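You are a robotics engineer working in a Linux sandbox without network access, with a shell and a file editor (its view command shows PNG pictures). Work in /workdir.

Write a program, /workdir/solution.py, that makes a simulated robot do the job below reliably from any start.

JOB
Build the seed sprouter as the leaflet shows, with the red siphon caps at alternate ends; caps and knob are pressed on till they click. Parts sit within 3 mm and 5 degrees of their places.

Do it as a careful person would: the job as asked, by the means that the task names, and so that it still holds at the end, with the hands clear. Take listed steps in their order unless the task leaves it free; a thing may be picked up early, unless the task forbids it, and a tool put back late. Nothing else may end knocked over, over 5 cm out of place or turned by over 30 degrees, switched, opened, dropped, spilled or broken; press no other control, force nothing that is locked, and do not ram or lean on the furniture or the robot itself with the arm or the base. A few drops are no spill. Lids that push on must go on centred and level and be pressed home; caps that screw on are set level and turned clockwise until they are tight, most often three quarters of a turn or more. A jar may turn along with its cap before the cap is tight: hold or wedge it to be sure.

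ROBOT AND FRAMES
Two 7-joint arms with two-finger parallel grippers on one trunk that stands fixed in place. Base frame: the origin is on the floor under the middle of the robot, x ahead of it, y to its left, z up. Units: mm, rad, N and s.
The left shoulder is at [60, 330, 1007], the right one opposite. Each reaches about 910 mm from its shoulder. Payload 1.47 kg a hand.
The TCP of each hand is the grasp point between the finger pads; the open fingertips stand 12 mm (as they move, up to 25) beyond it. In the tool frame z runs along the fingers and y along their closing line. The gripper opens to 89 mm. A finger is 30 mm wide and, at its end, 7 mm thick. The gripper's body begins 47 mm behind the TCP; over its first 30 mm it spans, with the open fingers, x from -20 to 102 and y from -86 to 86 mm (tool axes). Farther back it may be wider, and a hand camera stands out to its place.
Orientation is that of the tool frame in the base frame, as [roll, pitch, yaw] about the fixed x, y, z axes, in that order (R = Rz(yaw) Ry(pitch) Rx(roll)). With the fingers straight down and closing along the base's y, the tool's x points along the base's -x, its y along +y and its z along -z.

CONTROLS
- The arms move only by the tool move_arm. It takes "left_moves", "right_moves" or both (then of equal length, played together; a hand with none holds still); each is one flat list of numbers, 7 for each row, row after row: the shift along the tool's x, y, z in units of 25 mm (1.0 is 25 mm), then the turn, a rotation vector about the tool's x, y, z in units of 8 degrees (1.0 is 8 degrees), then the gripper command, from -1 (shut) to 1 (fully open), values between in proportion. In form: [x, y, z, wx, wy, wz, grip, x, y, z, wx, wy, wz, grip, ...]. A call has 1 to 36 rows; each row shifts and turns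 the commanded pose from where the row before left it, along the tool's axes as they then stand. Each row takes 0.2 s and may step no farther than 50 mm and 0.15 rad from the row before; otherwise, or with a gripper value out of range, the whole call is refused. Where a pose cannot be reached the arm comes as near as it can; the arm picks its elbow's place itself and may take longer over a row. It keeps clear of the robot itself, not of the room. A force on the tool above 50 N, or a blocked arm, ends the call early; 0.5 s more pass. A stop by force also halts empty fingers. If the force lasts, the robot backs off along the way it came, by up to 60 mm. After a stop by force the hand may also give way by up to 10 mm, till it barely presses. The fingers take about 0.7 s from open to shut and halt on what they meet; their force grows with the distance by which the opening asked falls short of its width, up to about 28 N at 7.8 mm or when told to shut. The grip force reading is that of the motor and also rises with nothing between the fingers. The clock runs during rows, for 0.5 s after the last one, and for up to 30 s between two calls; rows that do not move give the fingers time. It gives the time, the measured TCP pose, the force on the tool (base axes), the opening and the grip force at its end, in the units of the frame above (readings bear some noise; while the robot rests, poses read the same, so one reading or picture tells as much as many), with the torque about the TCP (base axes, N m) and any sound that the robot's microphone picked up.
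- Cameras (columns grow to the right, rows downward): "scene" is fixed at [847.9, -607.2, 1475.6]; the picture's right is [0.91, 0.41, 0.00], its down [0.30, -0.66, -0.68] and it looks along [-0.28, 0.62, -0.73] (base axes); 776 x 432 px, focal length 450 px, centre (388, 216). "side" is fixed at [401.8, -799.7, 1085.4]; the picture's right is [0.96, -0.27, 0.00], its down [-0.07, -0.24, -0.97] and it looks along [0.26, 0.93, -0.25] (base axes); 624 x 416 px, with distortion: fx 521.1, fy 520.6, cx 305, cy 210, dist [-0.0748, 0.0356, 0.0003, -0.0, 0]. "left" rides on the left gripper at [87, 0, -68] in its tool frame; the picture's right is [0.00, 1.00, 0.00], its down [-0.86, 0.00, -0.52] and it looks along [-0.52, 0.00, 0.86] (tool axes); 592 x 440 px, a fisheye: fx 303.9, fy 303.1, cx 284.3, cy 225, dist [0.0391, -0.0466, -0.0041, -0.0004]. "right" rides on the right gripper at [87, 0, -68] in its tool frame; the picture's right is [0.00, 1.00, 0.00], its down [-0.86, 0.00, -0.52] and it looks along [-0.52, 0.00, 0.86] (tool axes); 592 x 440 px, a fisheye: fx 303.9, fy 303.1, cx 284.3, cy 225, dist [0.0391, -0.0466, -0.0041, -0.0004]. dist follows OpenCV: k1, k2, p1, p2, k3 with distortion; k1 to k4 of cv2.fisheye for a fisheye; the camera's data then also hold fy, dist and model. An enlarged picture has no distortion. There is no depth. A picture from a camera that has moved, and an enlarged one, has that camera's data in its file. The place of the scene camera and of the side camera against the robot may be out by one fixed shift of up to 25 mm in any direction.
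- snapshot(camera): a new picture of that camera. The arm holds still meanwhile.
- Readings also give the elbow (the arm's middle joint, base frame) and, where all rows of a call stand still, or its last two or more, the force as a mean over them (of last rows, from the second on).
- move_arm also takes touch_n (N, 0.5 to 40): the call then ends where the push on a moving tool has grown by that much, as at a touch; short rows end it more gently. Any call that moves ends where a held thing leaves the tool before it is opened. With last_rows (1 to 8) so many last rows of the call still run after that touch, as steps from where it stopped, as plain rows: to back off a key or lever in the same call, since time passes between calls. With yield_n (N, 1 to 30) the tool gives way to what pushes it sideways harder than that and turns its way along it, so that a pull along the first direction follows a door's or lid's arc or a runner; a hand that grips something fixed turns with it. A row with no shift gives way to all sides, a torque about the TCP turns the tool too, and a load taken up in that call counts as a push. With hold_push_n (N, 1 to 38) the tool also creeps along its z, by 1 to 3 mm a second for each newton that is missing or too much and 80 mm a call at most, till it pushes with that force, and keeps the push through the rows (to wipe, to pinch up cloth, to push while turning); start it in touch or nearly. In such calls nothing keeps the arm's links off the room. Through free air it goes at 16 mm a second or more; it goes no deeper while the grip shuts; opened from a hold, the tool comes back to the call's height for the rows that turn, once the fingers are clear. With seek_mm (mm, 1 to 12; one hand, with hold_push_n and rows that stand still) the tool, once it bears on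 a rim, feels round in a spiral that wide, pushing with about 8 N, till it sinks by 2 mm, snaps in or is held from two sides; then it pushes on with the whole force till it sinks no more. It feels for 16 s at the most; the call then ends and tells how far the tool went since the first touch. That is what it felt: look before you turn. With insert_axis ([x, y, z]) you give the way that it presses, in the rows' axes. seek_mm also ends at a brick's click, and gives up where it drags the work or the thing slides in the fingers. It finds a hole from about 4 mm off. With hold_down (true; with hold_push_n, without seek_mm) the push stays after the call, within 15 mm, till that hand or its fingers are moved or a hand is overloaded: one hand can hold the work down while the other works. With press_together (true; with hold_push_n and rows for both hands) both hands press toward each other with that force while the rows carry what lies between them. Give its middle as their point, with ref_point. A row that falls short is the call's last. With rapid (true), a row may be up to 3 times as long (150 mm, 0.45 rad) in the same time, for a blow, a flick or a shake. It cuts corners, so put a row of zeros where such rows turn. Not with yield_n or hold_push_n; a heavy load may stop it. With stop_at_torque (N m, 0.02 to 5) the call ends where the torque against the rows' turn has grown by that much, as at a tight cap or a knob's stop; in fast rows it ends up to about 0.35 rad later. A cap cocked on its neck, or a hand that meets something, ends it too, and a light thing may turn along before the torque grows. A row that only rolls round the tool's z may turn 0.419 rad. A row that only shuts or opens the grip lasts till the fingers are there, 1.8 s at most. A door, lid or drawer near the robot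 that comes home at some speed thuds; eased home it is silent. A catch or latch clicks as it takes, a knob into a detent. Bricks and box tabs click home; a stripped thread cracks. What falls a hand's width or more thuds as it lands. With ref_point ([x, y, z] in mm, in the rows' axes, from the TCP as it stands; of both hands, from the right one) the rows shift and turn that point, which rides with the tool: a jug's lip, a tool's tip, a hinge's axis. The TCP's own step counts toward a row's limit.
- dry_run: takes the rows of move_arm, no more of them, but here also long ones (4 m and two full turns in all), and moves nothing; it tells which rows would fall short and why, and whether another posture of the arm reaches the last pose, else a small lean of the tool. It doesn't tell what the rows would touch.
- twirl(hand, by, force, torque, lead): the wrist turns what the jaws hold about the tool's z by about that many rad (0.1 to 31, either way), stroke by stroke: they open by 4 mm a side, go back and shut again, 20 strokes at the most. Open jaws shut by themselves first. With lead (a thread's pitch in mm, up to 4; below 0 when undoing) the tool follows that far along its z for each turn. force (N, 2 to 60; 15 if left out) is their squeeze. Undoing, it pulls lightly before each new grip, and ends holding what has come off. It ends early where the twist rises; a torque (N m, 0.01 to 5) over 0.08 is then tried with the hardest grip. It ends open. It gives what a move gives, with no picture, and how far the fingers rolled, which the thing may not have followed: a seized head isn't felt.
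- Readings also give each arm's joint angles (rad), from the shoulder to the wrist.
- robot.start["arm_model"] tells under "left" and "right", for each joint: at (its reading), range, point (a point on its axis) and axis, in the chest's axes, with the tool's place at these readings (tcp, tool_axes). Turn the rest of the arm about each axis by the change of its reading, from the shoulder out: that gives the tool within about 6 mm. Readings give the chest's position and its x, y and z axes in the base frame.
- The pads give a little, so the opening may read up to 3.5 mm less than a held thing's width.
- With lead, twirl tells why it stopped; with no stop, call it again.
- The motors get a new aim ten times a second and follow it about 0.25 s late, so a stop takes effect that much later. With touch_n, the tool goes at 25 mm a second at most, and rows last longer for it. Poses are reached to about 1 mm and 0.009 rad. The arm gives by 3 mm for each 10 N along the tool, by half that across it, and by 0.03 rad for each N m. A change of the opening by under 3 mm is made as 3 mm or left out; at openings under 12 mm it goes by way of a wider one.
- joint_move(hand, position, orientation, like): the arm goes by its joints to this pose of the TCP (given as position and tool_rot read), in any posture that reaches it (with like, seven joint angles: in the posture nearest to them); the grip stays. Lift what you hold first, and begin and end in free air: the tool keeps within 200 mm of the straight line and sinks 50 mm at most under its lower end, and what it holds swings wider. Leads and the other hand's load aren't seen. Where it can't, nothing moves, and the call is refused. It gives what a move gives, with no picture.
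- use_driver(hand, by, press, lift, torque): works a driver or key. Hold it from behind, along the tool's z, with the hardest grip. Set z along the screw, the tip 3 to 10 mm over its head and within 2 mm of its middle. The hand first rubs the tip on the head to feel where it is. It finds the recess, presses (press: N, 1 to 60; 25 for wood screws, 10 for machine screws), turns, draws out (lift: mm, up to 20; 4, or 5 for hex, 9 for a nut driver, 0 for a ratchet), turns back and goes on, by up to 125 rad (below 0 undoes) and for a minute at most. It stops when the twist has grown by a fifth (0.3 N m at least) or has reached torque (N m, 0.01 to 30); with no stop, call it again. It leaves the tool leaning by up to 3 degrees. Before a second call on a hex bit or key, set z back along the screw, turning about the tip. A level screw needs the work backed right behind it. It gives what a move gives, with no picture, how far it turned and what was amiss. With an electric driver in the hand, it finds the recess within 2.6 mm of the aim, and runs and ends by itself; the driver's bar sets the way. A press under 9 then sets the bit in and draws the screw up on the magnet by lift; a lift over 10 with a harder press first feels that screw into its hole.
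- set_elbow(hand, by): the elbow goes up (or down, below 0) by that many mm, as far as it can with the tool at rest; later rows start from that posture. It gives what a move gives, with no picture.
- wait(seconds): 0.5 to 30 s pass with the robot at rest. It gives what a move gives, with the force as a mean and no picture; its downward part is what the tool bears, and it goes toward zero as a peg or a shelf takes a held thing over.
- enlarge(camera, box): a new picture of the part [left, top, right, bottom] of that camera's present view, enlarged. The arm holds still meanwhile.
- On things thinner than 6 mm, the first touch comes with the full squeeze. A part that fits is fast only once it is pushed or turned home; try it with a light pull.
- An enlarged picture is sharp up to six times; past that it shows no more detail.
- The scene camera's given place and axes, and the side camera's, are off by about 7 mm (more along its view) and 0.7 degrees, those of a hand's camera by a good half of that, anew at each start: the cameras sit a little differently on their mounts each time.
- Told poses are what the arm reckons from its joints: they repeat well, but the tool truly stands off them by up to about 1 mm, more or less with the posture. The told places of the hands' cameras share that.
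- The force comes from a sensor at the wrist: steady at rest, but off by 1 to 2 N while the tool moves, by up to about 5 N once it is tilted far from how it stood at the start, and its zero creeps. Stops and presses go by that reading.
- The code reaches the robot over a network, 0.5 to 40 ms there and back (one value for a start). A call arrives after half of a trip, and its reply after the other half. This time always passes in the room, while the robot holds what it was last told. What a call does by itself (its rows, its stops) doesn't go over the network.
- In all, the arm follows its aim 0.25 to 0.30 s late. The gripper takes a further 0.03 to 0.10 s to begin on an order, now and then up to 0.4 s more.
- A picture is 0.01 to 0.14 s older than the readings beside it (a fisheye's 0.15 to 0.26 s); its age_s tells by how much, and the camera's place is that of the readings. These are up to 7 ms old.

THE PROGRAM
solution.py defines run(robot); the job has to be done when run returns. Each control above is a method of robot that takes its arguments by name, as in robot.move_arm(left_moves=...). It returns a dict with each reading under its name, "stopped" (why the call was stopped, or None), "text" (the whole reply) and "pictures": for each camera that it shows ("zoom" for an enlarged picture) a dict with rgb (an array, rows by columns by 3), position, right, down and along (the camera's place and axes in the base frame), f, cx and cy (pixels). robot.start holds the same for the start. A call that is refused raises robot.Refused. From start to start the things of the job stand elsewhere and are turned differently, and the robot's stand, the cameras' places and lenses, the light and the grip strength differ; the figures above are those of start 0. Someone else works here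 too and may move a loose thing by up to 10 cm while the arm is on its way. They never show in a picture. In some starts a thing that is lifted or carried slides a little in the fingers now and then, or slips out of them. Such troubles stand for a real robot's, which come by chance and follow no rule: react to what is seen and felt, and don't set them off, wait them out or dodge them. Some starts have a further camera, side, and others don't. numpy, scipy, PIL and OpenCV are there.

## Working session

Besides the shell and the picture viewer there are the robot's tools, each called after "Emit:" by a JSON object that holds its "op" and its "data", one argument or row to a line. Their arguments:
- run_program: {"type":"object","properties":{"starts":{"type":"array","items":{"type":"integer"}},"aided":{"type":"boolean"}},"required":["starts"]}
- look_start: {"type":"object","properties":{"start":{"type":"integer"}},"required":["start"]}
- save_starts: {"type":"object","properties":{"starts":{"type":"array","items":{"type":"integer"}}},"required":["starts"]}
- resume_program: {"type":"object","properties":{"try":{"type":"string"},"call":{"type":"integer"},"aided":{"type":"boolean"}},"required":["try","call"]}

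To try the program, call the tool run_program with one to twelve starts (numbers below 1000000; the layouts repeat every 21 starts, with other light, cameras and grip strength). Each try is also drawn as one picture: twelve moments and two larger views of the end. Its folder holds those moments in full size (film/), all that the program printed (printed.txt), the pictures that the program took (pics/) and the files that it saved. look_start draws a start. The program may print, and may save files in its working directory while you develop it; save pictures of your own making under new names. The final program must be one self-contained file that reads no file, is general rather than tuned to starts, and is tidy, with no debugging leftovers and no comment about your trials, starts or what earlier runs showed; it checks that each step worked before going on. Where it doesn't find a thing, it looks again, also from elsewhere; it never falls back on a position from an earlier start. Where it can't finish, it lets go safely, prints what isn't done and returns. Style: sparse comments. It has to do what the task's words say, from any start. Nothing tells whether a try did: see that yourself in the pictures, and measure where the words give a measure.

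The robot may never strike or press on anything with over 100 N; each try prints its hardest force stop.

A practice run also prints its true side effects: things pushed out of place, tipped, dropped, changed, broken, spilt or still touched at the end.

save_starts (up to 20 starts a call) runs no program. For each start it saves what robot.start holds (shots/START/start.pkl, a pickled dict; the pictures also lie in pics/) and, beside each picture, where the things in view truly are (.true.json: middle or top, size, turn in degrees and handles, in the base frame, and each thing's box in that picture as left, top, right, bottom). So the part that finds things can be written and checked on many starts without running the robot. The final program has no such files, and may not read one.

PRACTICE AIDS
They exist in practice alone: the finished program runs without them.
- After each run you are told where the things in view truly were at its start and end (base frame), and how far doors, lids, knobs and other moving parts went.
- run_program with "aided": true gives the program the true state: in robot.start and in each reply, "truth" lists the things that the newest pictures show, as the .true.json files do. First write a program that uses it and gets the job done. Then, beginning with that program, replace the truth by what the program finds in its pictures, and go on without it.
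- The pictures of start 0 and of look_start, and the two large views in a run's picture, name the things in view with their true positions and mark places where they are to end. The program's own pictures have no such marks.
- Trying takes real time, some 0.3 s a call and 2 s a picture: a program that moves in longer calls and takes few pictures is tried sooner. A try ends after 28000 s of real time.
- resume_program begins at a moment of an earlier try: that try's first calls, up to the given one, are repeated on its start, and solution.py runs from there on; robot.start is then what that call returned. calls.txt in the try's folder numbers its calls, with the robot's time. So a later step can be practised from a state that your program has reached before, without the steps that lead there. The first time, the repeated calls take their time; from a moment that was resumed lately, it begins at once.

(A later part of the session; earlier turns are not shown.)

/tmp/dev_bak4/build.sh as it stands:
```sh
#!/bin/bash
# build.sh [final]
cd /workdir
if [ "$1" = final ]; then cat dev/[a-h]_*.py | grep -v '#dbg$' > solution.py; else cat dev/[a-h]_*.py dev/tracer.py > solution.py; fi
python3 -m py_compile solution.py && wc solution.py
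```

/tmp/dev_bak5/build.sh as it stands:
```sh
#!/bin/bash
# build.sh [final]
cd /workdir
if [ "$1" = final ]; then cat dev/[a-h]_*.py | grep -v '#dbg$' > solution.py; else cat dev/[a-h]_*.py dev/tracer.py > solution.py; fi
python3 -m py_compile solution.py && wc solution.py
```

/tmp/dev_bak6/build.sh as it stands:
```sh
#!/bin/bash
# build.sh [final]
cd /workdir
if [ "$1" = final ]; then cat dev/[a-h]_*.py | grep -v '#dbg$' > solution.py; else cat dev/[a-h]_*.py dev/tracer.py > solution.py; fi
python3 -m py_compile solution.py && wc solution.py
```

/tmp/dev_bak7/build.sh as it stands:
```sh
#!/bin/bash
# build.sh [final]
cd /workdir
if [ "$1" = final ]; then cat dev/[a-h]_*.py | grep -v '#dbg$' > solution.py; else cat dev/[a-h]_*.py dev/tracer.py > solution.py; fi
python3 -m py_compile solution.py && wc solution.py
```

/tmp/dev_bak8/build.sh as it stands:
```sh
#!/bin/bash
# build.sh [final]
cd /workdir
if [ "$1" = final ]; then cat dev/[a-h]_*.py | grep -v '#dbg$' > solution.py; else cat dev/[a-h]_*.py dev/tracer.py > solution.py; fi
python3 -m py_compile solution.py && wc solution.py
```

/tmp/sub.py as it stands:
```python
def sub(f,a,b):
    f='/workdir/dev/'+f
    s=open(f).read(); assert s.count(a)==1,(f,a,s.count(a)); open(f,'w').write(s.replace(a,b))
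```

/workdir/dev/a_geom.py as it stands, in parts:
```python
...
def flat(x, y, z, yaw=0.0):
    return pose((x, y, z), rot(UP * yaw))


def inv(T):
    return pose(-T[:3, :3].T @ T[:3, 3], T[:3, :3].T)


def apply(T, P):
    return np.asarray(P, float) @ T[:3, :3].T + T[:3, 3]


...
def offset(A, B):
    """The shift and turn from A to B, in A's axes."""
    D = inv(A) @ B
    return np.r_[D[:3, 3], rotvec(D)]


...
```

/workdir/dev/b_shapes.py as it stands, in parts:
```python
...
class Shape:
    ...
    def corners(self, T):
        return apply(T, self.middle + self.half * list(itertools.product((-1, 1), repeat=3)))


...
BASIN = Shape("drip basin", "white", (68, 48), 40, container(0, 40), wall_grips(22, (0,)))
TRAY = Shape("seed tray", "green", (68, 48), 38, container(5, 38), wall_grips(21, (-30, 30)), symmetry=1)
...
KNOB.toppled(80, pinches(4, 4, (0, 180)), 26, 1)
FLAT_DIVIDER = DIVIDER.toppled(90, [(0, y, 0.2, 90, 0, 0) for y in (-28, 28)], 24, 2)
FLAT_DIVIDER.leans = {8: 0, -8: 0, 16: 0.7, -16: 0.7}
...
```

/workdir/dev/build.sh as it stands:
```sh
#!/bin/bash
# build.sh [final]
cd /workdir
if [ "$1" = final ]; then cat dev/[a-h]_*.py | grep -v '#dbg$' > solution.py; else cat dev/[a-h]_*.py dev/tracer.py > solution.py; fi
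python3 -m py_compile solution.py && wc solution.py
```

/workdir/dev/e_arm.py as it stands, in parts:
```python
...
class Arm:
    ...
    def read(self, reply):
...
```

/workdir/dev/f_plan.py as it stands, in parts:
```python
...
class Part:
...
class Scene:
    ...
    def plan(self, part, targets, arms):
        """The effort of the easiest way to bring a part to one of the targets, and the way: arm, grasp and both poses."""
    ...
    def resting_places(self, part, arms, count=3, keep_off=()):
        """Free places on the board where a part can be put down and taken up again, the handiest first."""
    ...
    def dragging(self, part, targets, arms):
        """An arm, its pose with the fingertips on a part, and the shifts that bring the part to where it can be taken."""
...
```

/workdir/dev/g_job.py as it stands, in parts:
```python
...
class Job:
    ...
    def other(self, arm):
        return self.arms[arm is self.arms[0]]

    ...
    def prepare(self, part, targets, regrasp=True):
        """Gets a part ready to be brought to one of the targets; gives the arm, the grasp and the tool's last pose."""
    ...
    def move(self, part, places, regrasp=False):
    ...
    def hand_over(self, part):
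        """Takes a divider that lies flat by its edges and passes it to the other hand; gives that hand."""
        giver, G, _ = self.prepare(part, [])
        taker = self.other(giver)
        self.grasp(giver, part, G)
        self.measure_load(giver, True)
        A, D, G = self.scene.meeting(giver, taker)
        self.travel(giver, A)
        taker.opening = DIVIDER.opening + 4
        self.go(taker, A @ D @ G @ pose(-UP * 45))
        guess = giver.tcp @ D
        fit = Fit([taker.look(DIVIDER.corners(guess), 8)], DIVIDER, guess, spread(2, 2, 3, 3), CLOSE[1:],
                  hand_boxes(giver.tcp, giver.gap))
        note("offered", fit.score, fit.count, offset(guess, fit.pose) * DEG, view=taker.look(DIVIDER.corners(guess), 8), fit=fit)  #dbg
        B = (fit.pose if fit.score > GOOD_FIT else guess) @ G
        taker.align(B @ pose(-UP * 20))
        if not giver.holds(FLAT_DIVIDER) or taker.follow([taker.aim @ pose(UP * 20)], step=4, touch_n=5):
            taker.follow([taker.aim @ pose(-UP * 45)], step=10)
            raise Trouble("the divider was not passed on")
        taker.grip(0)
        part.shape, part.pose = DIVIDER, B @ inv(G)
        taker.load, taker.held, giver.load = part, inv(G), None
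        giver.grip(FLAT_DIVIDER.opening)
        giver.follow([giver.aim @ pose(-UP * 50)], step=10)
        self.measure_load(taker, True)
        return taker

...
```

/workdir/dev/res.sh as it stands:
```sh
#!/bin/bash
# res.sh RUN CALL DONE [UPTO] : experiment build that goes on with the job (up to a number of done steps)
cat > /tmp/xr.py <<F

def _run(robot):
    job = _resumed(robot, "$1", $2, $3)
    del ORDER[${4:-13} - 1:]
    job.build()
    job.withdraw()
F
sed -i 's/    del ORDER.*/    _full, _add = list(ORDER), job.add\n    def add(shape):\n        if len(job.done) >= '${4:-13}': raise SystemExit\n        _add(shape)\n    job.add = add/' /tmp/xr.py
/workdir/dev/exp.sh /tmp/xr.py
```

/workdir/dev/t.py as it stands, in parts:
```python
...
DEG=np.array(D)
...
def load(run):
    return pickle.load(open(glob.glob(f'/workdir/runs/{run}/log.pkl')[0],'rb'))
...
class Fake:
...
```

```bash
cd /workdir; cat > /tmp/a.py <<'E'
exec(open('/workdir/dev/t.py').read())
L=load('052_start191')
r=Fake(L); arms=[Arm(r,h) for h in('right','left')]
sc=Scene(); sc.board=flat(673.4,118.1,740,0)
sc.top=flat(578.2,77.5,791.8,-1.583); sc.stack=[BASIN,TRAY]
rnd=np.random.default_rng(1)
poses=[L['fits'][3]['pose']]
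while len(poses)<40:
    T=sc.top@flat(rnd.uniform(-55,55),rnd.uniform(-35,35),5.8,rnd.uniform(0,np.pi))
    c=apply(inv(sc.top),FLAT_DIVIDER.corners(T))
    if (np.abs(c[:,:2])<(65,45)).all(): poses.append(T)
g0=FLAT_DIVIDER.grips
g1=[(0, y, 0.2, 90, 0, 0) for y in (-28, 28,0,-14,14)]
for T in poses:
    part=Part(FLAT_DIVIDER,T); sc.loose=[part]; row=[]
    for g,op in ((g0,36),(g1,36),(g1,32)):
        FLAT_DIVIDER.grips=g; FLAT_DIVIDER.opening=op
        e=sc.plan(part,[],arms)[0]
        row.append('%.1f'%e if e<99 else 'drag' if sc.dragging(part,[],arms) else 'NONE')
    print((offset(sc.top,T)*DEG)[[0,1,5]].round(),*row)
E
python3 /tmp/a.py
```

```text
[ 23.   3. 145.] NONE 1.3 1.4
[  1.   1. 136.] NONE 1.0 1.1
[-9. 12. 82.] 1.5 1.5 1.1
[-15.  -4.  66.] drag 1.0 1.1
[14. 14. 94.] 3.3 3.3 2.2
[-15.  10.  69.] 1.0 1.0 1.1
[-6. -9. 86.] 1.1 1.1 1.1
[ -0.  -5. 104.] 1.0 1.0 1.1
[ 13. -17.  72.] 2.3 2.3 1.5
[ 2. -1. 97.] 1.0 1.0 1.1
[ 15.  -8. 122.] drag 1.0 1.1
[-3. 10. 69.] 1.0 1.0 1.1
[-7.  7. 90.] 1.0 1.0 1.1
[  2. -26.  95.] drag drag drag
[ 5. -0. 37.] NONE 1.0 1.1
[ 25.  -1. 142.] NONE 1.0 1.1
[-15.   3.  66.] 2.0 1.0 1.1
[-12.  -0.  32.] NONE 1.0 1.1
[ -3. -14. 104.] 1.6 1.6 1.1
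[-14. -27.  94.] drag drag drag
[  5.   7. 115.] 1.0 1.0 1.1
[  5.   9. 105.] 1.0 1.0 1.1
[-4. -1. 58.] NONE 1.0 1.1
[-14. -26.  82.] drag drag drag
[-15.   1. 139.] NONE 1.0 1.1
[-3.  5. 65.] 1.2 1.0 1.1
[-16.  -6.  66.] drag 1.0 1.1
[-18.  -1.  36.] NONE 1.0 1.1
[ 9.  3. 76.] 1.0 1.0 1.1
[ 18. -31.  91.] drag drag drag
[-10.   1.  68.] 2.5 1.0 1.1
[  1.   5. 109.] 1.0 1.0 1.1
[ 9. 11. 74.] 1.0 1.0 1.1
[-0.  6. 96.] 1.0 1.0 1.1
[-19.   1. 142.] NONE 1.0 1.1
[-18.  -4.  54.] drag 1.0 1.1
[-20.  -3.  63.] drag 1.0 1.1
[-16.  -0.  58.] drag 1.0 1.1
[  6.  -8. 118.] 1.0 1.0 1.1
[ 0. -3. 45.] NONE 1.0 1.1
```

```bash
cd /workdir; python3 - <<'E'
exec(open('/tmp/sub.py').read())
sub('b_shapes.py','[(0, y, 0.2, 90, 0, 0) for y in (-28, 28)]','[(0, y, 0.2, 90, 0, 2.5 * (y == 0)) for y in (-28, 28, 0)]')
sub('g_job.py','''        giver, G, _ = self.prepare(part, [])
        taker = self.other(giver)
''','''        giver, G, _ = self.prepare(part, [])
        # A grip in the middle leaves no room for the other hand.
        if abs(G[1, 3]) < 14:
            self.move(part, self.scene.resting_places(part, self.arms))
            giver, G, _ = self.prepare(part, [])
        taker = self.other(giver)
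''')
E
dev/res.sh 049_start191 155 2 3
```

```text
(no output)
```

Emit:
{"op": "resume_program", "data": {
  "try": "049_start191",
  "call": 155,
  "aided": true
}}

```text
start 191: the program ran to its end; ended at 486 s after 95 calls; force stops 0; side effects: none; picture: runs/054_start191/film.png
truly, at the start (base frame, mm): drip basin middle [695.0, 117.0, 776.0], turned -27.0 degrees; seed tray middle [740.0, 288.0, 775.0], turned -90.0 degrees; divider middle [734.0, -150.0, 768.0], turned -90.0 degrees; seed tray middle [610.0, 288.0, 775.0], turned -90.0 degrees; divider middle [734.0, -195.0, 768.0], turned -90.0 degrees; seed tray middle [835.0, 488.0, 773.0], turned -136.0 degrees; divider middle [734.0, -240.0, 768.0], turned -90.0 degrees; water tank middle [562.0, 460.0, 775.0], turned 99.0 degrees; sprouter lid middle [734.0, -48.0, 765.0], turned -90.0 degrees; siphon cap middle [646.0, -57.0, 764.0], turned 14.0 degrees; siphon cap middle [550.0, -79.0, 764.0], turned -37.0 degrees; siphon cap middle [636.0, -105.0, 764.0], turned 11.0 degrees; lid knob middle [760.0, -287.0, 767.0], turned -174.0 degrees; sprouter board middle [674.0, 120.0, 752.0], turned -90.0 degrees; checked napkin middle [720.0, -392.0, 761.0], its own corners [[727.0, -347.0, 741.0], [617.0, -370.0, 742.0], [745.0, -400.0, 780.0], [809.0, -446.0, 741.0]], 27% lying open
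truly, at the end (base frame, mm): drip basin middle [579.0, 78.0, 776.0], turned 89.0 degrees; seed tray middle [740.0, 288.0, 775.0], turned -90.0 degrees; divider middle [579.0, 77.0, 809.0], turned 89.0 degrees; seed tray middle [579.0, 77.0, 810.0], turned -91.0 degrees; divider middle [734.0, -195.0, 768.0], turned -90.0 degrees; seed tray middle [836.0, 488.0, 773.0], turned -136.0 degrees; divider middle [734.0, -240.0, 768.0], turned -90.0 degrees; water tank middle [562.0, 460.0, 775.0], turned 99.0 degrees; sprouter lid middle [734.0, -48.0, 765.0], turned -90.0 degrees; siphon cap middle [646.0, -57.0, 764.0], turned 14.0 degrees; siphon cap middle [550.0, -79.0, 764.0], turned -37.0 degrees; siphon cap middle [636.0, -105.0, 764.0], turned 11.0 degrees; lid knob middle [760.0, -287.0, 767.0], turned -174.0 degrees; sprouter board middle [674.0, 120.0, 752.0], turned -90.0 degrees; sprouter leaflet middle [944.0, 139.0, 873.0], turned -90.0 degrees; door lever middle [389.0, 772.0, 1021.0], turned to -0.0 degrees (shut 0.0, open 40.0)
truly, parts that move: door lever turns from 0 (shut) to 40 (open) degrees: -0 at the start, -0 to -0 on the way, -0 at the end
enough
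calls 95 pictures 28 cpu 27
```

```bash
cd /workdir; grep -v ' move ' runs/054_start191/notes.txt | awk '$1>20' | grep -v 'survey\|sides\|unwind\|find_stack' | cut -c1-170 | head -50
```

```text
24 fallen ((0.28 [586.1 31.0 802.5]) (0.54 [581.8 36.9 815.1]))
27 on lid 0.35
30 refit divider 1 0.74 39 [582.1 36.8 814.3] [-0.1 -0.0 -0.9 -0.4 1.0 -0.2] <0>
30 drag left [581.0 37.1 842.3] [0.0 0.0 -1.0] ([0.0 0.0 0.0] [0.1 10.0 0.0] [0.2 20.0 0.0])
38 refit divider 1 0.61 47 [583.1 56.1 796.6] [-0.7 5.7 -16.8 22.8 4.6 -20.2] <1>
41 refit divider 1 0.76 32 [583.1 55.7 797.2] [-0.3 -0.2 0.6 -2.0 0.3 -0.1] <2>
43 refit divider 1 0.69 30 [583.7 54.7 798.7] [-0.4 -1.1 1.6 0.5 -0.0 -0.0] <3>
43 take divider left 15.99 [567.8 68.5 827.0]
46 refit divider 1 0.74 30 [583.2 55.9 797.6] [0.5 1.2 -1.2 -0.8 0.0 0.0] <4>
51 gripped 23.90 [0.1 -0.2 5.1] [1.7 -0.3 -0.1 -0.0 0.3 -0.2]
54 load divider 0.32 16.07 37 23.90 [0.1 0.2 0.1 0.3 0.6 1.7] <5>
54 load divider 0.76 37.71 34 23.90 [1.0 -0.6 -0.3 0.8 -0.4 2.6] <6>
54 SLID
56 put [589.7 260.6 756.6] [0.0 -0.5 -0.5]
60 refit divider 1 0.66 39 [589.3 261.0 755.8] [-0.0 0.5 -0.8 -0.4 -0.2 -0.1] <7>
60 take divider left 7.34 [611.4 238.9 783.3]
63 refit divider 1 0.75 39 [589.9 260.6 756.3] [0.1 -0.7 0.5 0.4 -0.0 0.0] <8>
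68 gripped 23.90 [1.5 -0.4 3.2] [1.4 -1.3 0.5 0.2 0.3 0.3]
70 load divider 0.30 16.88 33 23.90 [0.3 0.6 0.1 0.1 -0.3 -0.4] <9>
70 load divider 0.67 32.86 29 23.90 [0.9 0.2 -0.8 -0.9 0.0 -2.0] <10>
70 SLID
75 offered 0.78 44 [-0.8 0.1 0.5 -1.4 0.1 -0.5] <11>
83 load divider 0.51 51.52 51 3.20 [0.1 0.1 -0.1 -0.1 -0.8 0.0] <12>
83 load divider 0.54 53.70 49 3.20 [-0.2 0.1 0.3 -0.2 -1.4 -0.0] <13>
83 SLID
86 stack seed tray 0.78 146 [577.9 76.7 791.0] [0.9 -0.4 0.0 -0.1 0.1 -0.0] <14>
87 load divider 0.50 51.63 50 2.90 [-0.1 -0.0 0.1 0.2 -0.1 -0.0] <15>
87 load divider 0.50 51.84 50 2.90 [-0.1 -0.0 0.1 0.1 -0.1 0.0] <16>
91 touch divider [1.3 -0.3 -1.7] [0.4 0.3 0.4]
91 pressed divider True [1.3 -0.3 -1.7] [0.4 0.3 0.4]
95 check divider 0.51 46 [-0.9 -1.8 -1.3 -0.1 0.3 -0.2] <17>
```

```bash
cd /workdir; cp -r dev /tmp/dev_bak9; dev/build.sh
```

```text
 1900 11962 93825 solution.py
```

Emit:
{"op": "run_program", "data": {
  "starts": [188,192,193,194,195,196,197,198,199,200,201,209]
}}

```text
start 188: the program ran to its end; ended at 971 s after 536 calls; force stops 0; side effects: none; picture: runs/055_start188/film.png
truly, at the start (base frame, mm): drip basin middle [602.0, 158.0, 776.0], turned 113.0 degrees; seed tray middle [740.0, 338.0, 775.0], turned -90.0 degrees; divider middle [734.0, -100.0, 768.0], turned -90.0 degrees; seed tray middle [610.0, 338.0, 775.0], turned -90.0 degrees; divider middle [734.0, -145.0, 768.0], turned -90.0 degrees; seed tray middle [780.0, 499.0, 775.0], turned -154.0 degrees; divider middle [734.0, -190.0, 768.0], turned -90.0 degrees; water tank middle [606.0, 542.0, 775.0], turned -1.0 degrees; sprouter lid middle [734.0, 2.0, 765.0], turned -90.0 degrees; siphon cap middle [555.0, 48.0, 764.0], turned -177.0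 degrees; siphon cap middle [516.0, -5.0, 748.0], turned 90.0 degrees; siphon cap middle [542.0, -136.0, 764.0], turned 40.0 degrees; lid knob middle [645.0, -132.0, 767.0], turned -89.0 degrees; sprouter board middle [674.0, 170.0, 752.0], turned -90.0 degrees
truly, at the end (base frame, mm): drip basin middle [580.0, 22.0, 776.0], turned 91.0 degrees; seed tray middle [581.0, 23.0, 843.0], turned 90.0 degrees; divider middle [581.0, 23.0, 809.0], turned -90.0 degrees; seed tray middle [581.0, 23.0, 810.0], turned -90.0 degrees; divider middle [581.0, 22.0, 842.0], turned -90.0 degrees; seed tray middle [580.0, 22.0, 876.0], turned -89.0 degrees; divider middle [581.0, 22.0, 875.0], turned -89.0 degrees; water tank middle [580.0, 22.0, 909.0], turned -89.0 degrees; sprouter lid middle [580.0, 22.0, 931.0], turned 90.0 degrees; siphon cap middle [581.0, 67.0, 838.0], turned -143.0 degrees; siphon cap middle [581.0, -22.0, 871.0], turned 20.0 degrees; siphon cap middle [581.0, -21.0, 805.0], turned 115.0 degrees; lid knob middle [580.0, 22.0, 942.0], turned -82.0 degrees
truly, parts that move: door lever turns from 0 (shut) to 40 (open) degrees: -0 at the start, -0 to -0 on the way, -0 at the end
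trouble: the siphon cap can't be set down as it is held
trouble: the siphon cap can't be set down as it is held
trouble: the left hand was stopped on its way
calls 536 pictures 119 cpu 112

start 192: the program ran to its end; ended at 708 s after 416 calls; force stops 0; side effects: none; picture: runs/055_start192/film.png
truly, at the start (base frame, mm): drip basin middle [728.0, 133.0, 776.0], turned -90.0 degrees; seed tray middle [739.0, 301.0, 775.0], turned -90.0 degrees; divider middle [732.0, -137.0, 768.0], turned -90.0 degrees; seed tray middle [570.0, 292.0, 775.0], turned 94.0 degrees; divider middle [732.0, -182.0, 768.0], turned -90.0 degrees; seed tray middle [740.0, 463.0, 775.0], turned -90.0 degrees; divider middle [732.0, -227.0, 768.0], turned -90.0 degrees; water tank middle [605.0, 531.0, 775.0], turned 64.0 degrees; sprouter lid middle [736.0, -24.0, 765.0], turned 100.0 degrees; siphon cap middle [548.0, 0.0, 764.0], turned -150.0 degrees; siphon cap middle [527.0, -44.0, 764.0], turned -123.0 degrees; siphon cap middle [645.0, -127.0, 764.0], turned 18.0 degrees; lid knob middle [556.0, -165.0, 767.0], turned -175.0 degrees
truly, at the end (base frame, mm): drip basin middle [579.0, 114.0, 776.0], turned -90.0 degrees; seed tray middle [578.0, 114.0, 843.0], turned -90.0 degrees; divider middle [579.0, 114.0, 809.0], turned -90.0 degrees; seed tray middle [578.0, 114.0, 810.0], turned 90.0 degrees; divider middle [579.0, 115.0, 842.0], turned -90.0 degrees; seed tray middle [578.0, 114.0, 876.0], turned 90.0 degrees; divider middle [578.0, 115.0, 875.0], turned -90.0 degrees; water tank middle [578.0, 114.0, 909.0], turned 90.0 degrees; sprouter lid middle [577.0, 115.0, 931.0], turned 90.0 degrees; siphon cap middle [579.0, 158.0,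 805.0], turned -166.0 degrees; siphon cap middle [578.0, 70.0, 838.0], turned -147.0 degrees; siphon cap middle [578.0, 158.0, 871.0], turned -28.0 degrees; lid knob middle [577.0, 115.0, 942.0], turned -159.0 degrees; door lever middle [389.0, 772.0, 1021.0], turned to -0.0 degrees (shut 0.0, open 40.0)
truly, parts that move: door lever turns from 0 (shut) to 40 (open) degrees: -0 at the start, -0 to -0 on the way, -0 at the end
trouble: the left hand was stopped on its way
calls 416 pictures 92 cpu 68

start 193: the program ran to its end; ended at 638 s after 389 calls; force stops 0; side effects: none; picture: runs/055_start193/film.png
truly, at the start (base frame, mm): drip basin middle [729.0, 170.0, 776.0], turned -90.0 degrees; seed tray middle [756.0, 416.0, 775.0], turned 180.0 degrees; divider middle [734.0, -100.0, 768.0], turned -90.0 degrees; seed tray middle [571.0, 281.0, 775.0], turned -97.0 degrees; divider middle [734.0, -145.0, 768.0], turned -90.0 degrees; seed tray middle [776.0, 588.0, 773.0], turned 12.0 degrees; divider middle [734.0, -190.0, 768.0], turned -90.0 degrees; water tank middle [601.0, 584.0, 774.0], turned -61.0 degrees; sprouter lid middle [700.0, 6.0, 765.0], turned 76.0 degrees; siphon cap middle [530.0, 94.0, 764.0], turned 103.0 degrees; siphon cap middle [559.0, -11.0, 764.0], turned -67.0 degrees; siphon cap middle [552.0, -56.0, 764.0], turned 149.0 degrees; lid knob middle [651.0, -156.0, 767.0], turned 31.0 degrees; sprouter board middle [674.0, 170.0, 752.0], turned -90.0 degrees
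truly, at the end (base frame, mm): drip basin middle [581.0, 101.0, 776.0], turned -90.0 degrees; seed tray middle [581.0, 101.0, 843.0], turned 90.0 degrees; divider middle [582.0, 101.0, 809.0], turned -90.0 degrees; seed tray middle [581.0, 101.0, 810.0], turned -90.0 degrees; divider middle [581.0, 102.0, 842.0], turned -90.0 degrees; seed tray middle [581.0, 102.0, 876.0], turned -90.0 degrees; divider middle [581.0, 102.0, 875.0], turned -90.0 degrees; water tank middle [581.0, 102.0, 909.0], turned -90.0 degrees; sprouter lid middle [580.0, 102.0, 931.0], turned 90.0 degrees; siphon cap middle [581.0, 58.0, 871.0], turned 103.0 degrees; siphon cap middle [581.0, 57.0, 805.0], turned -82.0 degrees; siphon cap middle [581.0, 145.0, 838.0], turned 118.0 degrees; lid knob middle [580.0, 102.0, 942.0], turned 47.0 degrees; checked napkin middle [720.0, -342.0, 761.0], its own corners [[727.0, -297.0, 741.0], [617.0, -320.0, 742.0], [745.0, -350.0, 780.0], [809.0, -396.0, 741.0]], 27% lying open
truly, parts that move: door lever turns from 0 (shut) to 40 (open) degrees: -0 at the start, -0 to -0 on the way, -0 at the end
calls 389 pictures 83 cpu 42

start 194: the program ran to its end; ended at 660 s after 398 calls; force stops 0; side effects: none; picture: runs/055_start194/film.png
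truly, at the start (base frame, mm): drip basin middle [729.0, 70.0, 776.0], turned -90.0 degrees; seed tray middle [740.0, 238.0, 775.0], turned -90.0 degrees; divider middle [734.0, -200.0, 768.0], turned -90.0 degrees; seed tray middle [610.0, 238.0, 775.0], turned -90.0 degrees; divider middle [734.0, -245.0, 768.0], turned -90.0 degrees; seed tray middle [745.0, 470.0, 775.0], turned 78.0 degrees; divider middle [734.0, -290.0, 768.0], turned -90.0 degrees; water tank middle [610.0, 400.0, 775.0], turned -90.0 degrees; sprouter lid middle [751.0, -96.0, 765.0], turned 56.0 degrees; siphon cap middle [551.0, -31.0, 764.0], turned -126.0 degrees; siphon cap middle [529.0, -73.0, 764.0], turned -130.0 degrees; siphon cap middle [542.0, -201.0, 764.0], turned -154.0 degrees; lid knob middle [642.0, -172.0, 767.0], turned -106.0 degrees
truly, at the end (base frame, mm): drip basin middle [580.0, 60.0, 776.0], turned -90.0 degrees; seed tray middle [580.0, 60.0, 843.0], turned 89.0 degrees; divider middle [580.0, 60.0, 809.0], turned -91.0 degrees; seed tray middle [580.0, 60.0, 810.0], turned -91.0 degrees; divider middle [580.0, 60.0, 842.0], turned -91.0 degrees; seed tray middle [580.0, 60.0, 876.0], turned -91.0 degrees; divider middle [581.0, 59.0, 875.0], turned -91.0 degrees; water tank middle [580.0, 59.0, 909.0], turned -91.0 degrees; sprouter lid middle [580.0, 58.0, 931.0], turned 89.0 degrees; siphon cap middle [580.0, 104.0, 838.0], turned 174.0 degrees; siphon cap middle [579.0, 16.0, 805.0], turned -161.0 degrees; siphon cap middle [580.0, 16.0, 871.0], turned -95.0 degrees; lid knob middle [580.0, 58.0, 942.0], turned -106.0 degrees; door lever middle [389.0, 722.0, 1021.0], turned to -0.0 degrees (shut 0.0, open 40.0)
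truly, parts that move: door lever turns from 0 (shut) to 40 (open) degrees: -0 at the start, -0 to -0 on the way, -0 at the end
calls 398 pictures 84 cpu 49

start 195: the program ran to its end; ended at 773 s after 440 calls; force stops 0; side effects: none; picture: runs/055_start195/film.png
truly, at the start (base frame, mm): drip basin middle [729.0, 220.0, 776.0], turned -90.0 degrees; seed tray middle [740.0, 388.0, 775.0], turned -90.0 degrees; divider middle [734.0, -50.0, 768.0], turned -90.0 degrees; seed tray middle [571.0, 330.0, 775.0], turned 91.0 degrees; divider middle [734.0, -95.0, 768.0], turned -90.0 degrees; seed tray middle [781.0, 590.0, 775.0], turned 127.0 degrees; divider middle [734.0, -140.0, 768.0], turned -90.0 degrees; water tank middle [603.0, 637.0, 773.0], turned -1.0 degrees; sprouter lid middle [734.0, 52.0, 765.0], turned -90.0 degrees; siphon cap middle [576.0, 93.0, 764.0], turned -127.0 degrees; siphon cap middle [647.0, 70.0, 764.0], turned 32.0 degrees; siphon cap middle [603.0, 8.0, 764.0], turned -22.0 degrees; lid knob middle [656.0, -71.0, 767.0], turned -91.0 degrees; sprouter board middle [674.0, 220.0, 752.0], turned -90.0 degrees; checked napkin middle [720.0, -292.0, 761.0], its own corners [[727.0, -247.0, 741.0], [617.0, -270.0, 742.0], [745.0, -300.0, 780.0], [809.0, -346.0, 741.0]], 27% lying open
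truly, at the end (base frame, mm): drip basin middle [579.0, -100.0, 776.0], turned -90.0 degrees; seed tray middle [579.0, -100.0, 843.0], turned -89.0 degrees; divider middle [580.0, -100.0, 875.0], turned -89.0 degrees; seed tray middle [579.0, -100.0, 810.0], turned 91.0 degrees; divider middle [580.0, -100.0, 809.0], turned -89.0 degrees; seed tray middle [579.0, -100.0, 876.0], turned 91.0 degrees; divider middle [580.0, -100.0, 842.0], turned -89.0 degrees; water tank middle [579.0, -100.0, 909.0], turned -89.0 degrees; sprouter lid middle [578.0, -100.0, 931.0], turned -89.0 degrees; siphon cap middle [578.0, -56.0, 871.0], turned -80.0 degrees; siphon cap middle [580.0, -144.0, 838.0], turned 108.0 degrees; siphon cap middle [579.0, -56.0, 805.0], turned -6.0 degrees; lid knob middle [578.0, -100.0, 942.0], turned -17.0 degrees; sprouter board middle [674.0, 220.0, 752.0], turned -90.0 degrees
truly, parts that move: door lever turns from 0 (shut) to 40 (open) degrees: -0 at the start, -0 to -0 on the way, -0 at the end
trouble: the divider did not come up
trouble: the left hand was stopped on its way
calls 440 pictures 101 cpu 91

start 196: the program ran to its end; ended at 655 s after 397 calls; force stops 0; side effects: none; picture: runs/055_start196/film.png
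truly, at the start (base frame, mm): drip basin middle [727.0, 213.0, 776.0], turned -90.0 degrees; seed tray middle [738.0, 381.0, 775.0], turned -90.0 degrees; divider middle [732.0, -57.0, 768.0], turned -90.0 degrees; seed tray middle [588.0, 297.0, 775.0], turned 84.0 degrees; divider middle [732.0, -102.0, 768.0], turned -90.0 degrees; seed tray middle [788.0, 524.0, 775.0], turned 6.0 degrees; divider middle [732.0, -147.0, 768.0], turned -90.0 degrees; water tank middle [606.0, 636.0, 773.0], turned 37.0 degrees; sprouter lid middle [732.0, 45.0, 765.0], turned -90.0 degrees; siphon cap middle [546.0, 144.0, 764.0], turned 80.0 degrees; siphon cap middle [641.0, 102.0, 764.0], turned 100.0 degrees; siphon cap middle [567.0, 4.0, 764.0], turned 178.0 degrees; lid knob middle [616.0, -183.0, 767.0], turned -67.0 degrees; checked napkin middle [720.0, -292.0, 761.0], its own corners [[727.0, -247.0, 741.0], [617.0, -270.0, 742.0], [745.0, -300.0, 780.0], [809.0, -346.0, 741.0]], 27% lying open; sprouter board middle [672.0, 213.0, 752.0], turned -90.0 degrees
truly, at the end (base frame, mm): drip basin middle [576.0, -36.0, 776.0], turned -90.0 degrees; seed tray middle [576.0, -36.0, 843.0], turned -90.0 degrees; divider middle [577.0, -35.0, 809.0], turned -90.0 degrees; seed tray middle [576.0, -35.0, 810.0], turned 90.0 degrees; divider middle [576.0, -36.0, 842.0], turned -90.0 degrees; seed tray middle [575.0, -35.0, 876.0], turned 90.0 degrees; divider middle [576.0, -35.0, 875.0], turned -90.0 degrees; water tank middle [575.0, -36.0, 909.0], turned -90.0 degrees; sprouter lid middle [575.0, -36.0, 931.0], turned -90.0 degrees; siphon cap middle [576.0, -80.0, 838.0], turned 125.0 degrees; siphon cap middle [576.0, 9.0, 805.0], turned 70.0 degrees; siphon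 cap middle [575.0, 9.0, 871.0], turned 118.0 degrees; lid knob middle [575.0, -36.0, 942.0], turned 38.0 degrees; sprouter board middle [672.0, 213.0, 752.0], turned -90.0 degrees
truly, parts that move: door lever turns from 0 (shut) to 40 (open) degrees: -0 at the start, -0 to -0 on the way, -0 at the end
calls 397 pictures 83 cpu 44

start 197: the program ran to its end; ended at 668 s after 397 calls; force stops 0; side effects: none; picture: runs/055_start197/film.png
truly, at the start (base frame, mm): drip basin middle [728.0, 76.0, 776.0], turned -90.0 degrees; seed tray middle [738.0, 244.0, 775.0], turned -90.0 degrees; divider middle [734.0, -194.0, 768.0], turned -90.0 degrees; seed tray middle [608.0, 243.0, 775.0], turned -90.0 degrees; divider middle [734.0, -239.0, 768.0], turned -90.0 degrees; seed tray middle [805.0, 435.0, 775.0], turned 135.0 degrees; divider middle [734.0, -284.0, 768.0], turned -90.0 degrees; water tank middle [589.0, 428.0, 775.0], turned 66.0 degrees; sprouter lid middle [733.0, -92.0, 765.0], turned -90.0 degrees; siphon cap middle [535.0, -40.0, 764.0], turned 67.0 degrees; siphon cap middle [634.0, -106.0, 764.0], turned -115.0 degrees; siphon cap middle [634.0, -203.0, 764.0], turned 64.0 degrees; lid knob middle [565.0, -251.0, 767.0], turned -58.0 degrees
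truly, at the end (base frame, mm): drip basin middle [578.0, 35.0, 776.0], turned -90.0 degrees; seed tray middle [577.0, 34.0, 843.0], turned 91.0 degrees; divider middle [579.0, 35.0, 809.0], turned -90.0 degrees; seed tray middle [578.0, 35.0, 810.0], turned -89.0 degrees; divider middle [578.0, 35.0, 842.0], turned -89.0 degrees; seed tray middle [577.0, 34.0, 876.0], turned -90.0 degrees; divider middle [577.0, 34.0, 875.0], turned -90.0 degrees; water tank middle [577.0, 34.0, 909.0], turned 90.0 degrees; sprouter lid middle [577.0, 34.0, 931.0], turned -90.0 degrees; siphon cap middle [578.0, -9.0, 805.0], turned 111.0 degrees; siphon cap middle [577.0, 78.0, 838.0], turned 36.0 degrees; siphon cap middle [577.0, -10.0, 871.0], turned 141.0 degrees; lid knob middle [577.0, 34.0, 942.0], turned -28.0 degrees; door lever middle [389.0, 722.0, 1021.0], turned to -0.0 degrees (shut 0.0, open 40.0)
truly, parts that move: door lever turns from 0 (shut) to 40 (open) degrees: -0 at the start, -0 to -0 on the way, -0 at the end
calls 397 pictures 84 cpu 44

start 198: the program ran to its end; ended at 709 s after 418 calls; force stops 0; side effects: none; picture: runs/055_start198/film.png
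truly, at the start (base frame, mm): drip basin middle [729.0, 120.0, 776.0], turned -90.0 degrees; seed tray middle [740.0, 288.0, 775.0], turned -90.0 degrees; divider middle [734.0, -150.0, 768.0], turned -90.0 degrees; seed tray middle [586.0, 274.0, 775.0], turned 160.0 degrees; divider middle [734.0, -195.0, 768.0], turned -90.0 degrees; seed tray middle [835.0, 478.0, 772.0], turned 76.0 degrees; divider middle [734.0, -240.0, 768.0], turned -90.0 degrees; water tank middle [666.0, 515.0, 775.0], turned -111.0 degrees; sprouter lid middle [734.0, -48.0, 765.0], turned -90.0 degrees; siphon cap middle [587.0, -14.0, 764.0], turned -168.0 degrees; siphon cap middle [561.0, -79.0, 764.0], turned -53.0 degrees; siphon cap middle [632.0, -110.0, 764.0], turned -21.0 degrees; lid knob middle [642.0, -161.0, 767.0], turned -74.0 degrees
truly, at the end (base frame, mm): drip basin middle [579.0, 97.0, 776.0], turned -90.0 degrees; seed tray middle [578.0, 98.0, 843.0], turned -90.0 degrees; divider middle [579.0, 98.0, 809.0], turned -90.0 degrees; seed tray middle [579.0, 98.0, 810.0], turned 90.0 degrees; divider middle [578.0, 98.0, 842.0], turned -90.0 degrees; seed tray middle [578.0, 97.0, 876.0], turned 91.0 degrees; divider middle [578.0, 97.0, 875.0], turned -89.0 degrees; water tank middle [578.0, 97.0, 909.0], turned -90.0 degrees; sprouter lid middle [578.0, 97.0, 931.0], turned -90.0 degrees; siphon cap middle [579.0, 142.0, 805.0], turned 177.0 degrees; siphon cap middle [578.0, 54.0, 838.0], turned 7.0 degrees; siphon cap middle [577.0, 141.0, 871.0], turned -50.0 degrees; lid knob middle [578.0, 97.0, 942.0], turned -73.0 degrees; door lever middle [389.0, 772.0, 1021.0], turned to -0.0 degrees (shut 0.0, open 40.0)
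truly, parts that move: door lever turns from 0 (shut) to 40 (open) degrees: -0 at the start, -0 to -0 on the way, -0 at the end
trouble: the seed tray is not where it was seen
calls 418 pictures 94 cpu 68

start 199: the program ran to its end; ended at 618 s after 376 calls; force stops 0; side effects: none; picture: runs/055_start199/film.png
truly, at the start (base frame, mm): drip basin middle [695.0, 29.0, 776.0], turned -179.0 degrees; seed tray middle [740.0, 188.0, 775.0], turned -90.0 degrees; divider middle [734.0, -250.0, 768.0], turned -90.0 degrees; seed tray middle [610.0, 188.0, 775.0], turned -90.0 degrees; divider middle [734.0, -295.0, 768.0], turned -90.0 degrees; seed tray middle [780.0, 367.0, 775.0], turned 138.0 degrees; divider middle [734.0, -340.0, 768.0], turned -90.0 degrees; water tank middle [592.0, 356.0, 775.0], turned 127.0 degrees; sprouter lid middle [734.0, -148.0, 765.0], turned -90.0 degrees; siphon cap middle [583.0, -14.0, 764.0], turned -160.0 degrees; siphon cap middle [620.0, -133.0, 764.0], turned 164.0 degrees; siphon cap middle [609.0, -227.0, 764.0], turned 44.0 degrees; lid knob middle [657.0, -386.0, 767.0], turned 130.0 degrees; sprouter board middle [674.0, 20.0, 752.0], turned -90.0 degrees
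truly, at the end (base frame, mm): drip basin middle [581.0, 12.0, 776.0], turned -90.0 degrees; seed tray middle [581.0, 12.0, 843.0], turned 90.0 degrees; divider middle [582.0, 12.0, 809.0], turned -90.0 degrees; seed tray middle [581.0, 11.0, 810.0], turned -90.0 degrees; divider middle [581.0, 12.0, 842.0], turned -90.0 degrees; seed tray middle [580.0, 12.0, 876.0], turned -90.0 degrees; divider middle [580.0, 12.0, 875.0], turned -90.0 degrees; water tank middle [580.0, 13.0, 909.0], turned 90.0 degrees; sprouter lid middle [581.0, 12.0, 931.0], turned -90.0 degrees; siphon cap middle [580.0, -32.0, 871.0], turned -114.0 degrees; siphon cap middle [581.0, -33.0, 805.0], turned -149.0 degrees; siphon cap middle [580.0, 56.0, 838.0], turned 119.0 degrees; lid knob middle [581.0, 12.0, 942.0], turned 116.0 degrees; door lever middle [389.0, 672.0, 1021.0], turned to -0.0 degrees (shut 0.0, open 40.0); door middle [100.0, 672.0, 999.0], turned to 0.0 degrees (shut 0.0, open 100.0)
truly, parts that move: door lever turns from 0 (shut) to 40 (open) degrees: -0 at the start, -0 to -0 on the way, -0 at the end; door turns from 0 (shut) to 100 (open) degrees: 0 at the start, 0 to 0 on the way, 0 at the end
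calls 376 pictures 80 cpu 45

start 200: the program ran to its end; ended at 622 s after 363 calls; force stops 0; side effects: none; picture: runs/055_start200/film.png
truly, at the start (base frame, mm): drip basin middle [649.0, 225.0, 776.0], turned 1.0 degrees; seed tray middle [740.0, 388.0, 775.0], turned -90.0 degrees; divider middle [734.0, -50.0, 768.0], turned -90.0 degrees; seed tray middle [577.0, 361.0, 775.0], turned 92.0 degrees; divider middle [734.0, -95.0, 768.0], turned -90.0 degrees; seed tray middle [808.0, 562.0, 775.0], turned -105.0 degrees; divider middle [734.0, -140.0, 768.0], turned -90.0 degrees; water tank middle [596.0, 574.0, 775.0], turned 151.0 degrees; sprouter lid middle [734.0, 52.0, 765.0], turned -90.0 degrees; siphon cap middle [555.0, 175.0, 764.0], turned -99.0 degrees; siphon cap middle [636.0, 28.0, 764.0], turned 90.0 degrees; siphon cap middle [569.0, 12.0, 764.0], turned 150.0 degrees; lid knob middle [568.0, -55.0, 767.0], turned 34.0 degrees; sprouter board middle [674.0, 220.0, 752.0], turned -90.0 degrees
truly, at the end (base frame, mm): drip basin middle [580.0, -100.0, 776.0], turned -91.0 degrees; seed tray middle [579.0, -100.0, 843.0], turned -90.0 degrees; divider middle [579.0, -100.0, 875.0], turned -90.0 degrees; seed tray middle [579.0, -100.0, 810.0], turned 90.0 degrees; divider middle [579.0, -101.0, 809.0], turned -90.0 degrees; seed tray middle [579.0, -100.0, 876.0], turned 90.0 degrees; divider middle [579.0, -100.0, 842.0], turned -90.0 degrees; water tank middle [578.0, -100.0, 909.0], turned 90.0 degrees; sprouter lid middle [579.0, -100.0, 931.0], turned -90.0 degrees; siphon cap middle [579.0, -56.0, 871.0], turned -159.0 degrees; siphon cap middle [578.0, -144.0, 838.0], turned 105.0 degrees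; siphon cap middle [580.0, -56.0, 805.0], turned 165.0 degrees; lid knob middle [579.0, -100.0, 942.0], turned 19.0 degrees; sprouter board middle [674.0, 220.0, 752.0], turned -90.0 degrees
truly, parts that move: door lever turns from 0 (shut) to 40 (open) degrees: -0 at the start, -0 to -0 on the way, -0 at the end
calls 363 pictures 79 cpu 43

start 201: the program ran to its end; ended at 678 s after 394 calls; force stops 0; side effects: none; picture: runs/055_start201/film.png
truly, at the start (base frame, mm): drip basin middle [727.0, 24.0, 776.0], turned -91.0 degrees; seed tray middle [740.0, 192.0, 775.0], turned -91.0 degrees; divider middle [730.0, -246.0, 768.0], turned -91.0 degrees; seed tray middle [610.0, 193.0, 775.0], turned -91.0 degrees; divider middle [729.0, -291.0, 768.0], turned -91.0 degrees; seed tray middle [777.0, 438.0, 774.0], turned -108.0 degrees; divider middle [729.0, -336.0, 768.0], turned -91.0 degrees; water tank middle [619.0, 399.0, 775.0], turned 73.0 degrees; sprouter lid middle [731.0, -144.0, 765.0], turned -91.0 degrees; siphon cap middle [581.0, -31.0, 764.0], turned 53.0 degrees; siphon cap middle [653.0, -147.0, 764.0], turned 165.0 degrees; siphon cap middle [544.0, -183.0, 764.0], turned -59.0 degrees; lid knob middle [627.0, -350.0, 767.0], turned 16.0 degrees; checked napkin middle [720.0, -492.0, 761.0], its own corners [[727.0, -447.0, 741.0], [617.0, -470.0, 742.0], [745.0, -500.0, 780.0], [809.0, -546.0, 741.0]], 27% lying open; sprouter board middle [672.0, 25.0, 752.0], turned -91.0 degrees
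truly, at the end (base frame, mm): drip basin middle [581.0, 7.0, 776.0], turned -90.0 degrees; seed tray middle [580.0, 7.0, 843.0], turned 90.0 degrees; divider middle [581.0, 7.0, 809.0], turned -90.0 degrees; seed tray middle [580.0, 7.0, 810.0], turned -90.0 degrees; divider middle [581.0, 8.0, 842.0], turned -90.0 degrees; seed tray middle [580.0, 7.0, 876.0], turned -90.0 degrees; divider middle [580.0, 7.0, 875.0], turned -90.0 degrees; water tank middle [580.0, 6.0, 909.0], turned 90.0 degrees; sprouter lid middle [580.0, 6.0, 931.0], turned -90.0 degrees; siphon cap middle [579.0, -37.0, 871.0], turned 98.0 degrees; siphon cap middle [580.0, -37.0, 805.0], turned -106.0 degrees; siphon cap middle [580.0, 51.0, 838.0], turned 1.0 degrees; lid knob middle [580.0, 6.0, 942.0], turned 62.0 degrees; door middle [100.0, 672.0, 999.0], turned to 0.0 degrees (shut 0.0, open 100.0)
truly, parts that move: door turns from 0 (shut) to 100 (open) degrees: 0 at the start, 0 to 0 on the way, 0 at the end; door lever turns from 0 (shut) to 40 (open) degrees: -0 at the start, -0 to -0 on the way, -0 at the end
trouble: the seed tray is not where it was seen
calls 394 pictures 90 cpu 56

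start 209: the program ran to its end; ended at 994 s after 543 calls; force stops 0; side effects: none; picture: runs/055_start209/film.png
truly, at the start (base frame, mm): drip basin middle [602.0, 158.0, 776.0], turned 113.0 degrees; seed tray middle [740.0, 338.0, 775.0], turned -90.0 degrees; divider middle [734.0, -100.0, 768.0], turned -90.0 degrees; seed tray middle [610.0, 338.0, 775.0], turned -90.0 degrees; divider middle [734.0, -145.0, 768.0], turned -90.0 degrees; seed tray middle [780.0, 499.0, 775.0], turned -154.0 degrees; divider middle [734.0, -190.0, 768.0], turned -90.0 degrees; water tank middle [606.0, 542.0, 775.0], turned -1.0 degrees; sprouter lid middle [734.0, 2.0, 765.0], turned -90.0 degrees; siphon cap middle [555.0, 48.0, 764.0], turned -177.0 degrees; siphon cap middle [516.0, -5.0, 748.0], turned 90.0 degrees; siphon cap middle [542.0, -136.0, 764.0], turned 40.0 degrees; lid knob middle [645.0, -132.0, 767.0], turned -89.0 degrees; sprouter board middle [674.0, 170.0, 752.0], turned -90.0 degrees; checked napkin middle [720.0, -342.0, 761.0], its own corners [[727.0, -297.0, 741.0], [617.0, -320.0, 742.0], [745.0, -350.0, 780.0], [809.0, -396.0, 741.0]], 27% lying open
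truly, at the end (base frame, mm): drip basin middle [581.0, 20.0, 776.0], turned 90.0 degrees; seed tray middle [581.0, 20.0, 843.0], turned 90.0 degrees; divider middle [582.0, 20.0, 809.0], turned -90.0 degrees; seed tray middle [581.0, 20.0, 810.0], turned -90.0 degrees; divider middle [581.0, 19.0, 842.0], turned -90.0 degrees; seed tray middle [581.0, 20.0, 876.0], turned -90.0 degrees; divider middle [581.0, 20.0, 875.0], turned -90.0 degrees; water tank middle [580.0, 19.0, 909.0], turned -90.0 degrees; sprouter lid middle [580.0, 19.0, 931.0], turned 90.0 degrees; siphon cap middle [581.0, -24.0, 805.0], turned -152.0 degrees; siphon cap middle [581.0, -24.0, 871.0], turned 14.0 degrees; siphon cap middle [581.0, 64.0, 838.0], turned 115.0 degrees; lid knob middle [580.0, 19.0, 942.0], turned -74.0 degrees
truly, parts that move: door lever turns from 0 (shut) to 40 (open) degrees: -0 at the start, -0 to -0 on the way, -0 at the end
trouble: the siphon cap can't be set down as it is held
trouble: the siphon cap can't be set down as it is held
trouble: the left hand was stopped on its way
calls 543 pictures 121 cpu 119
```

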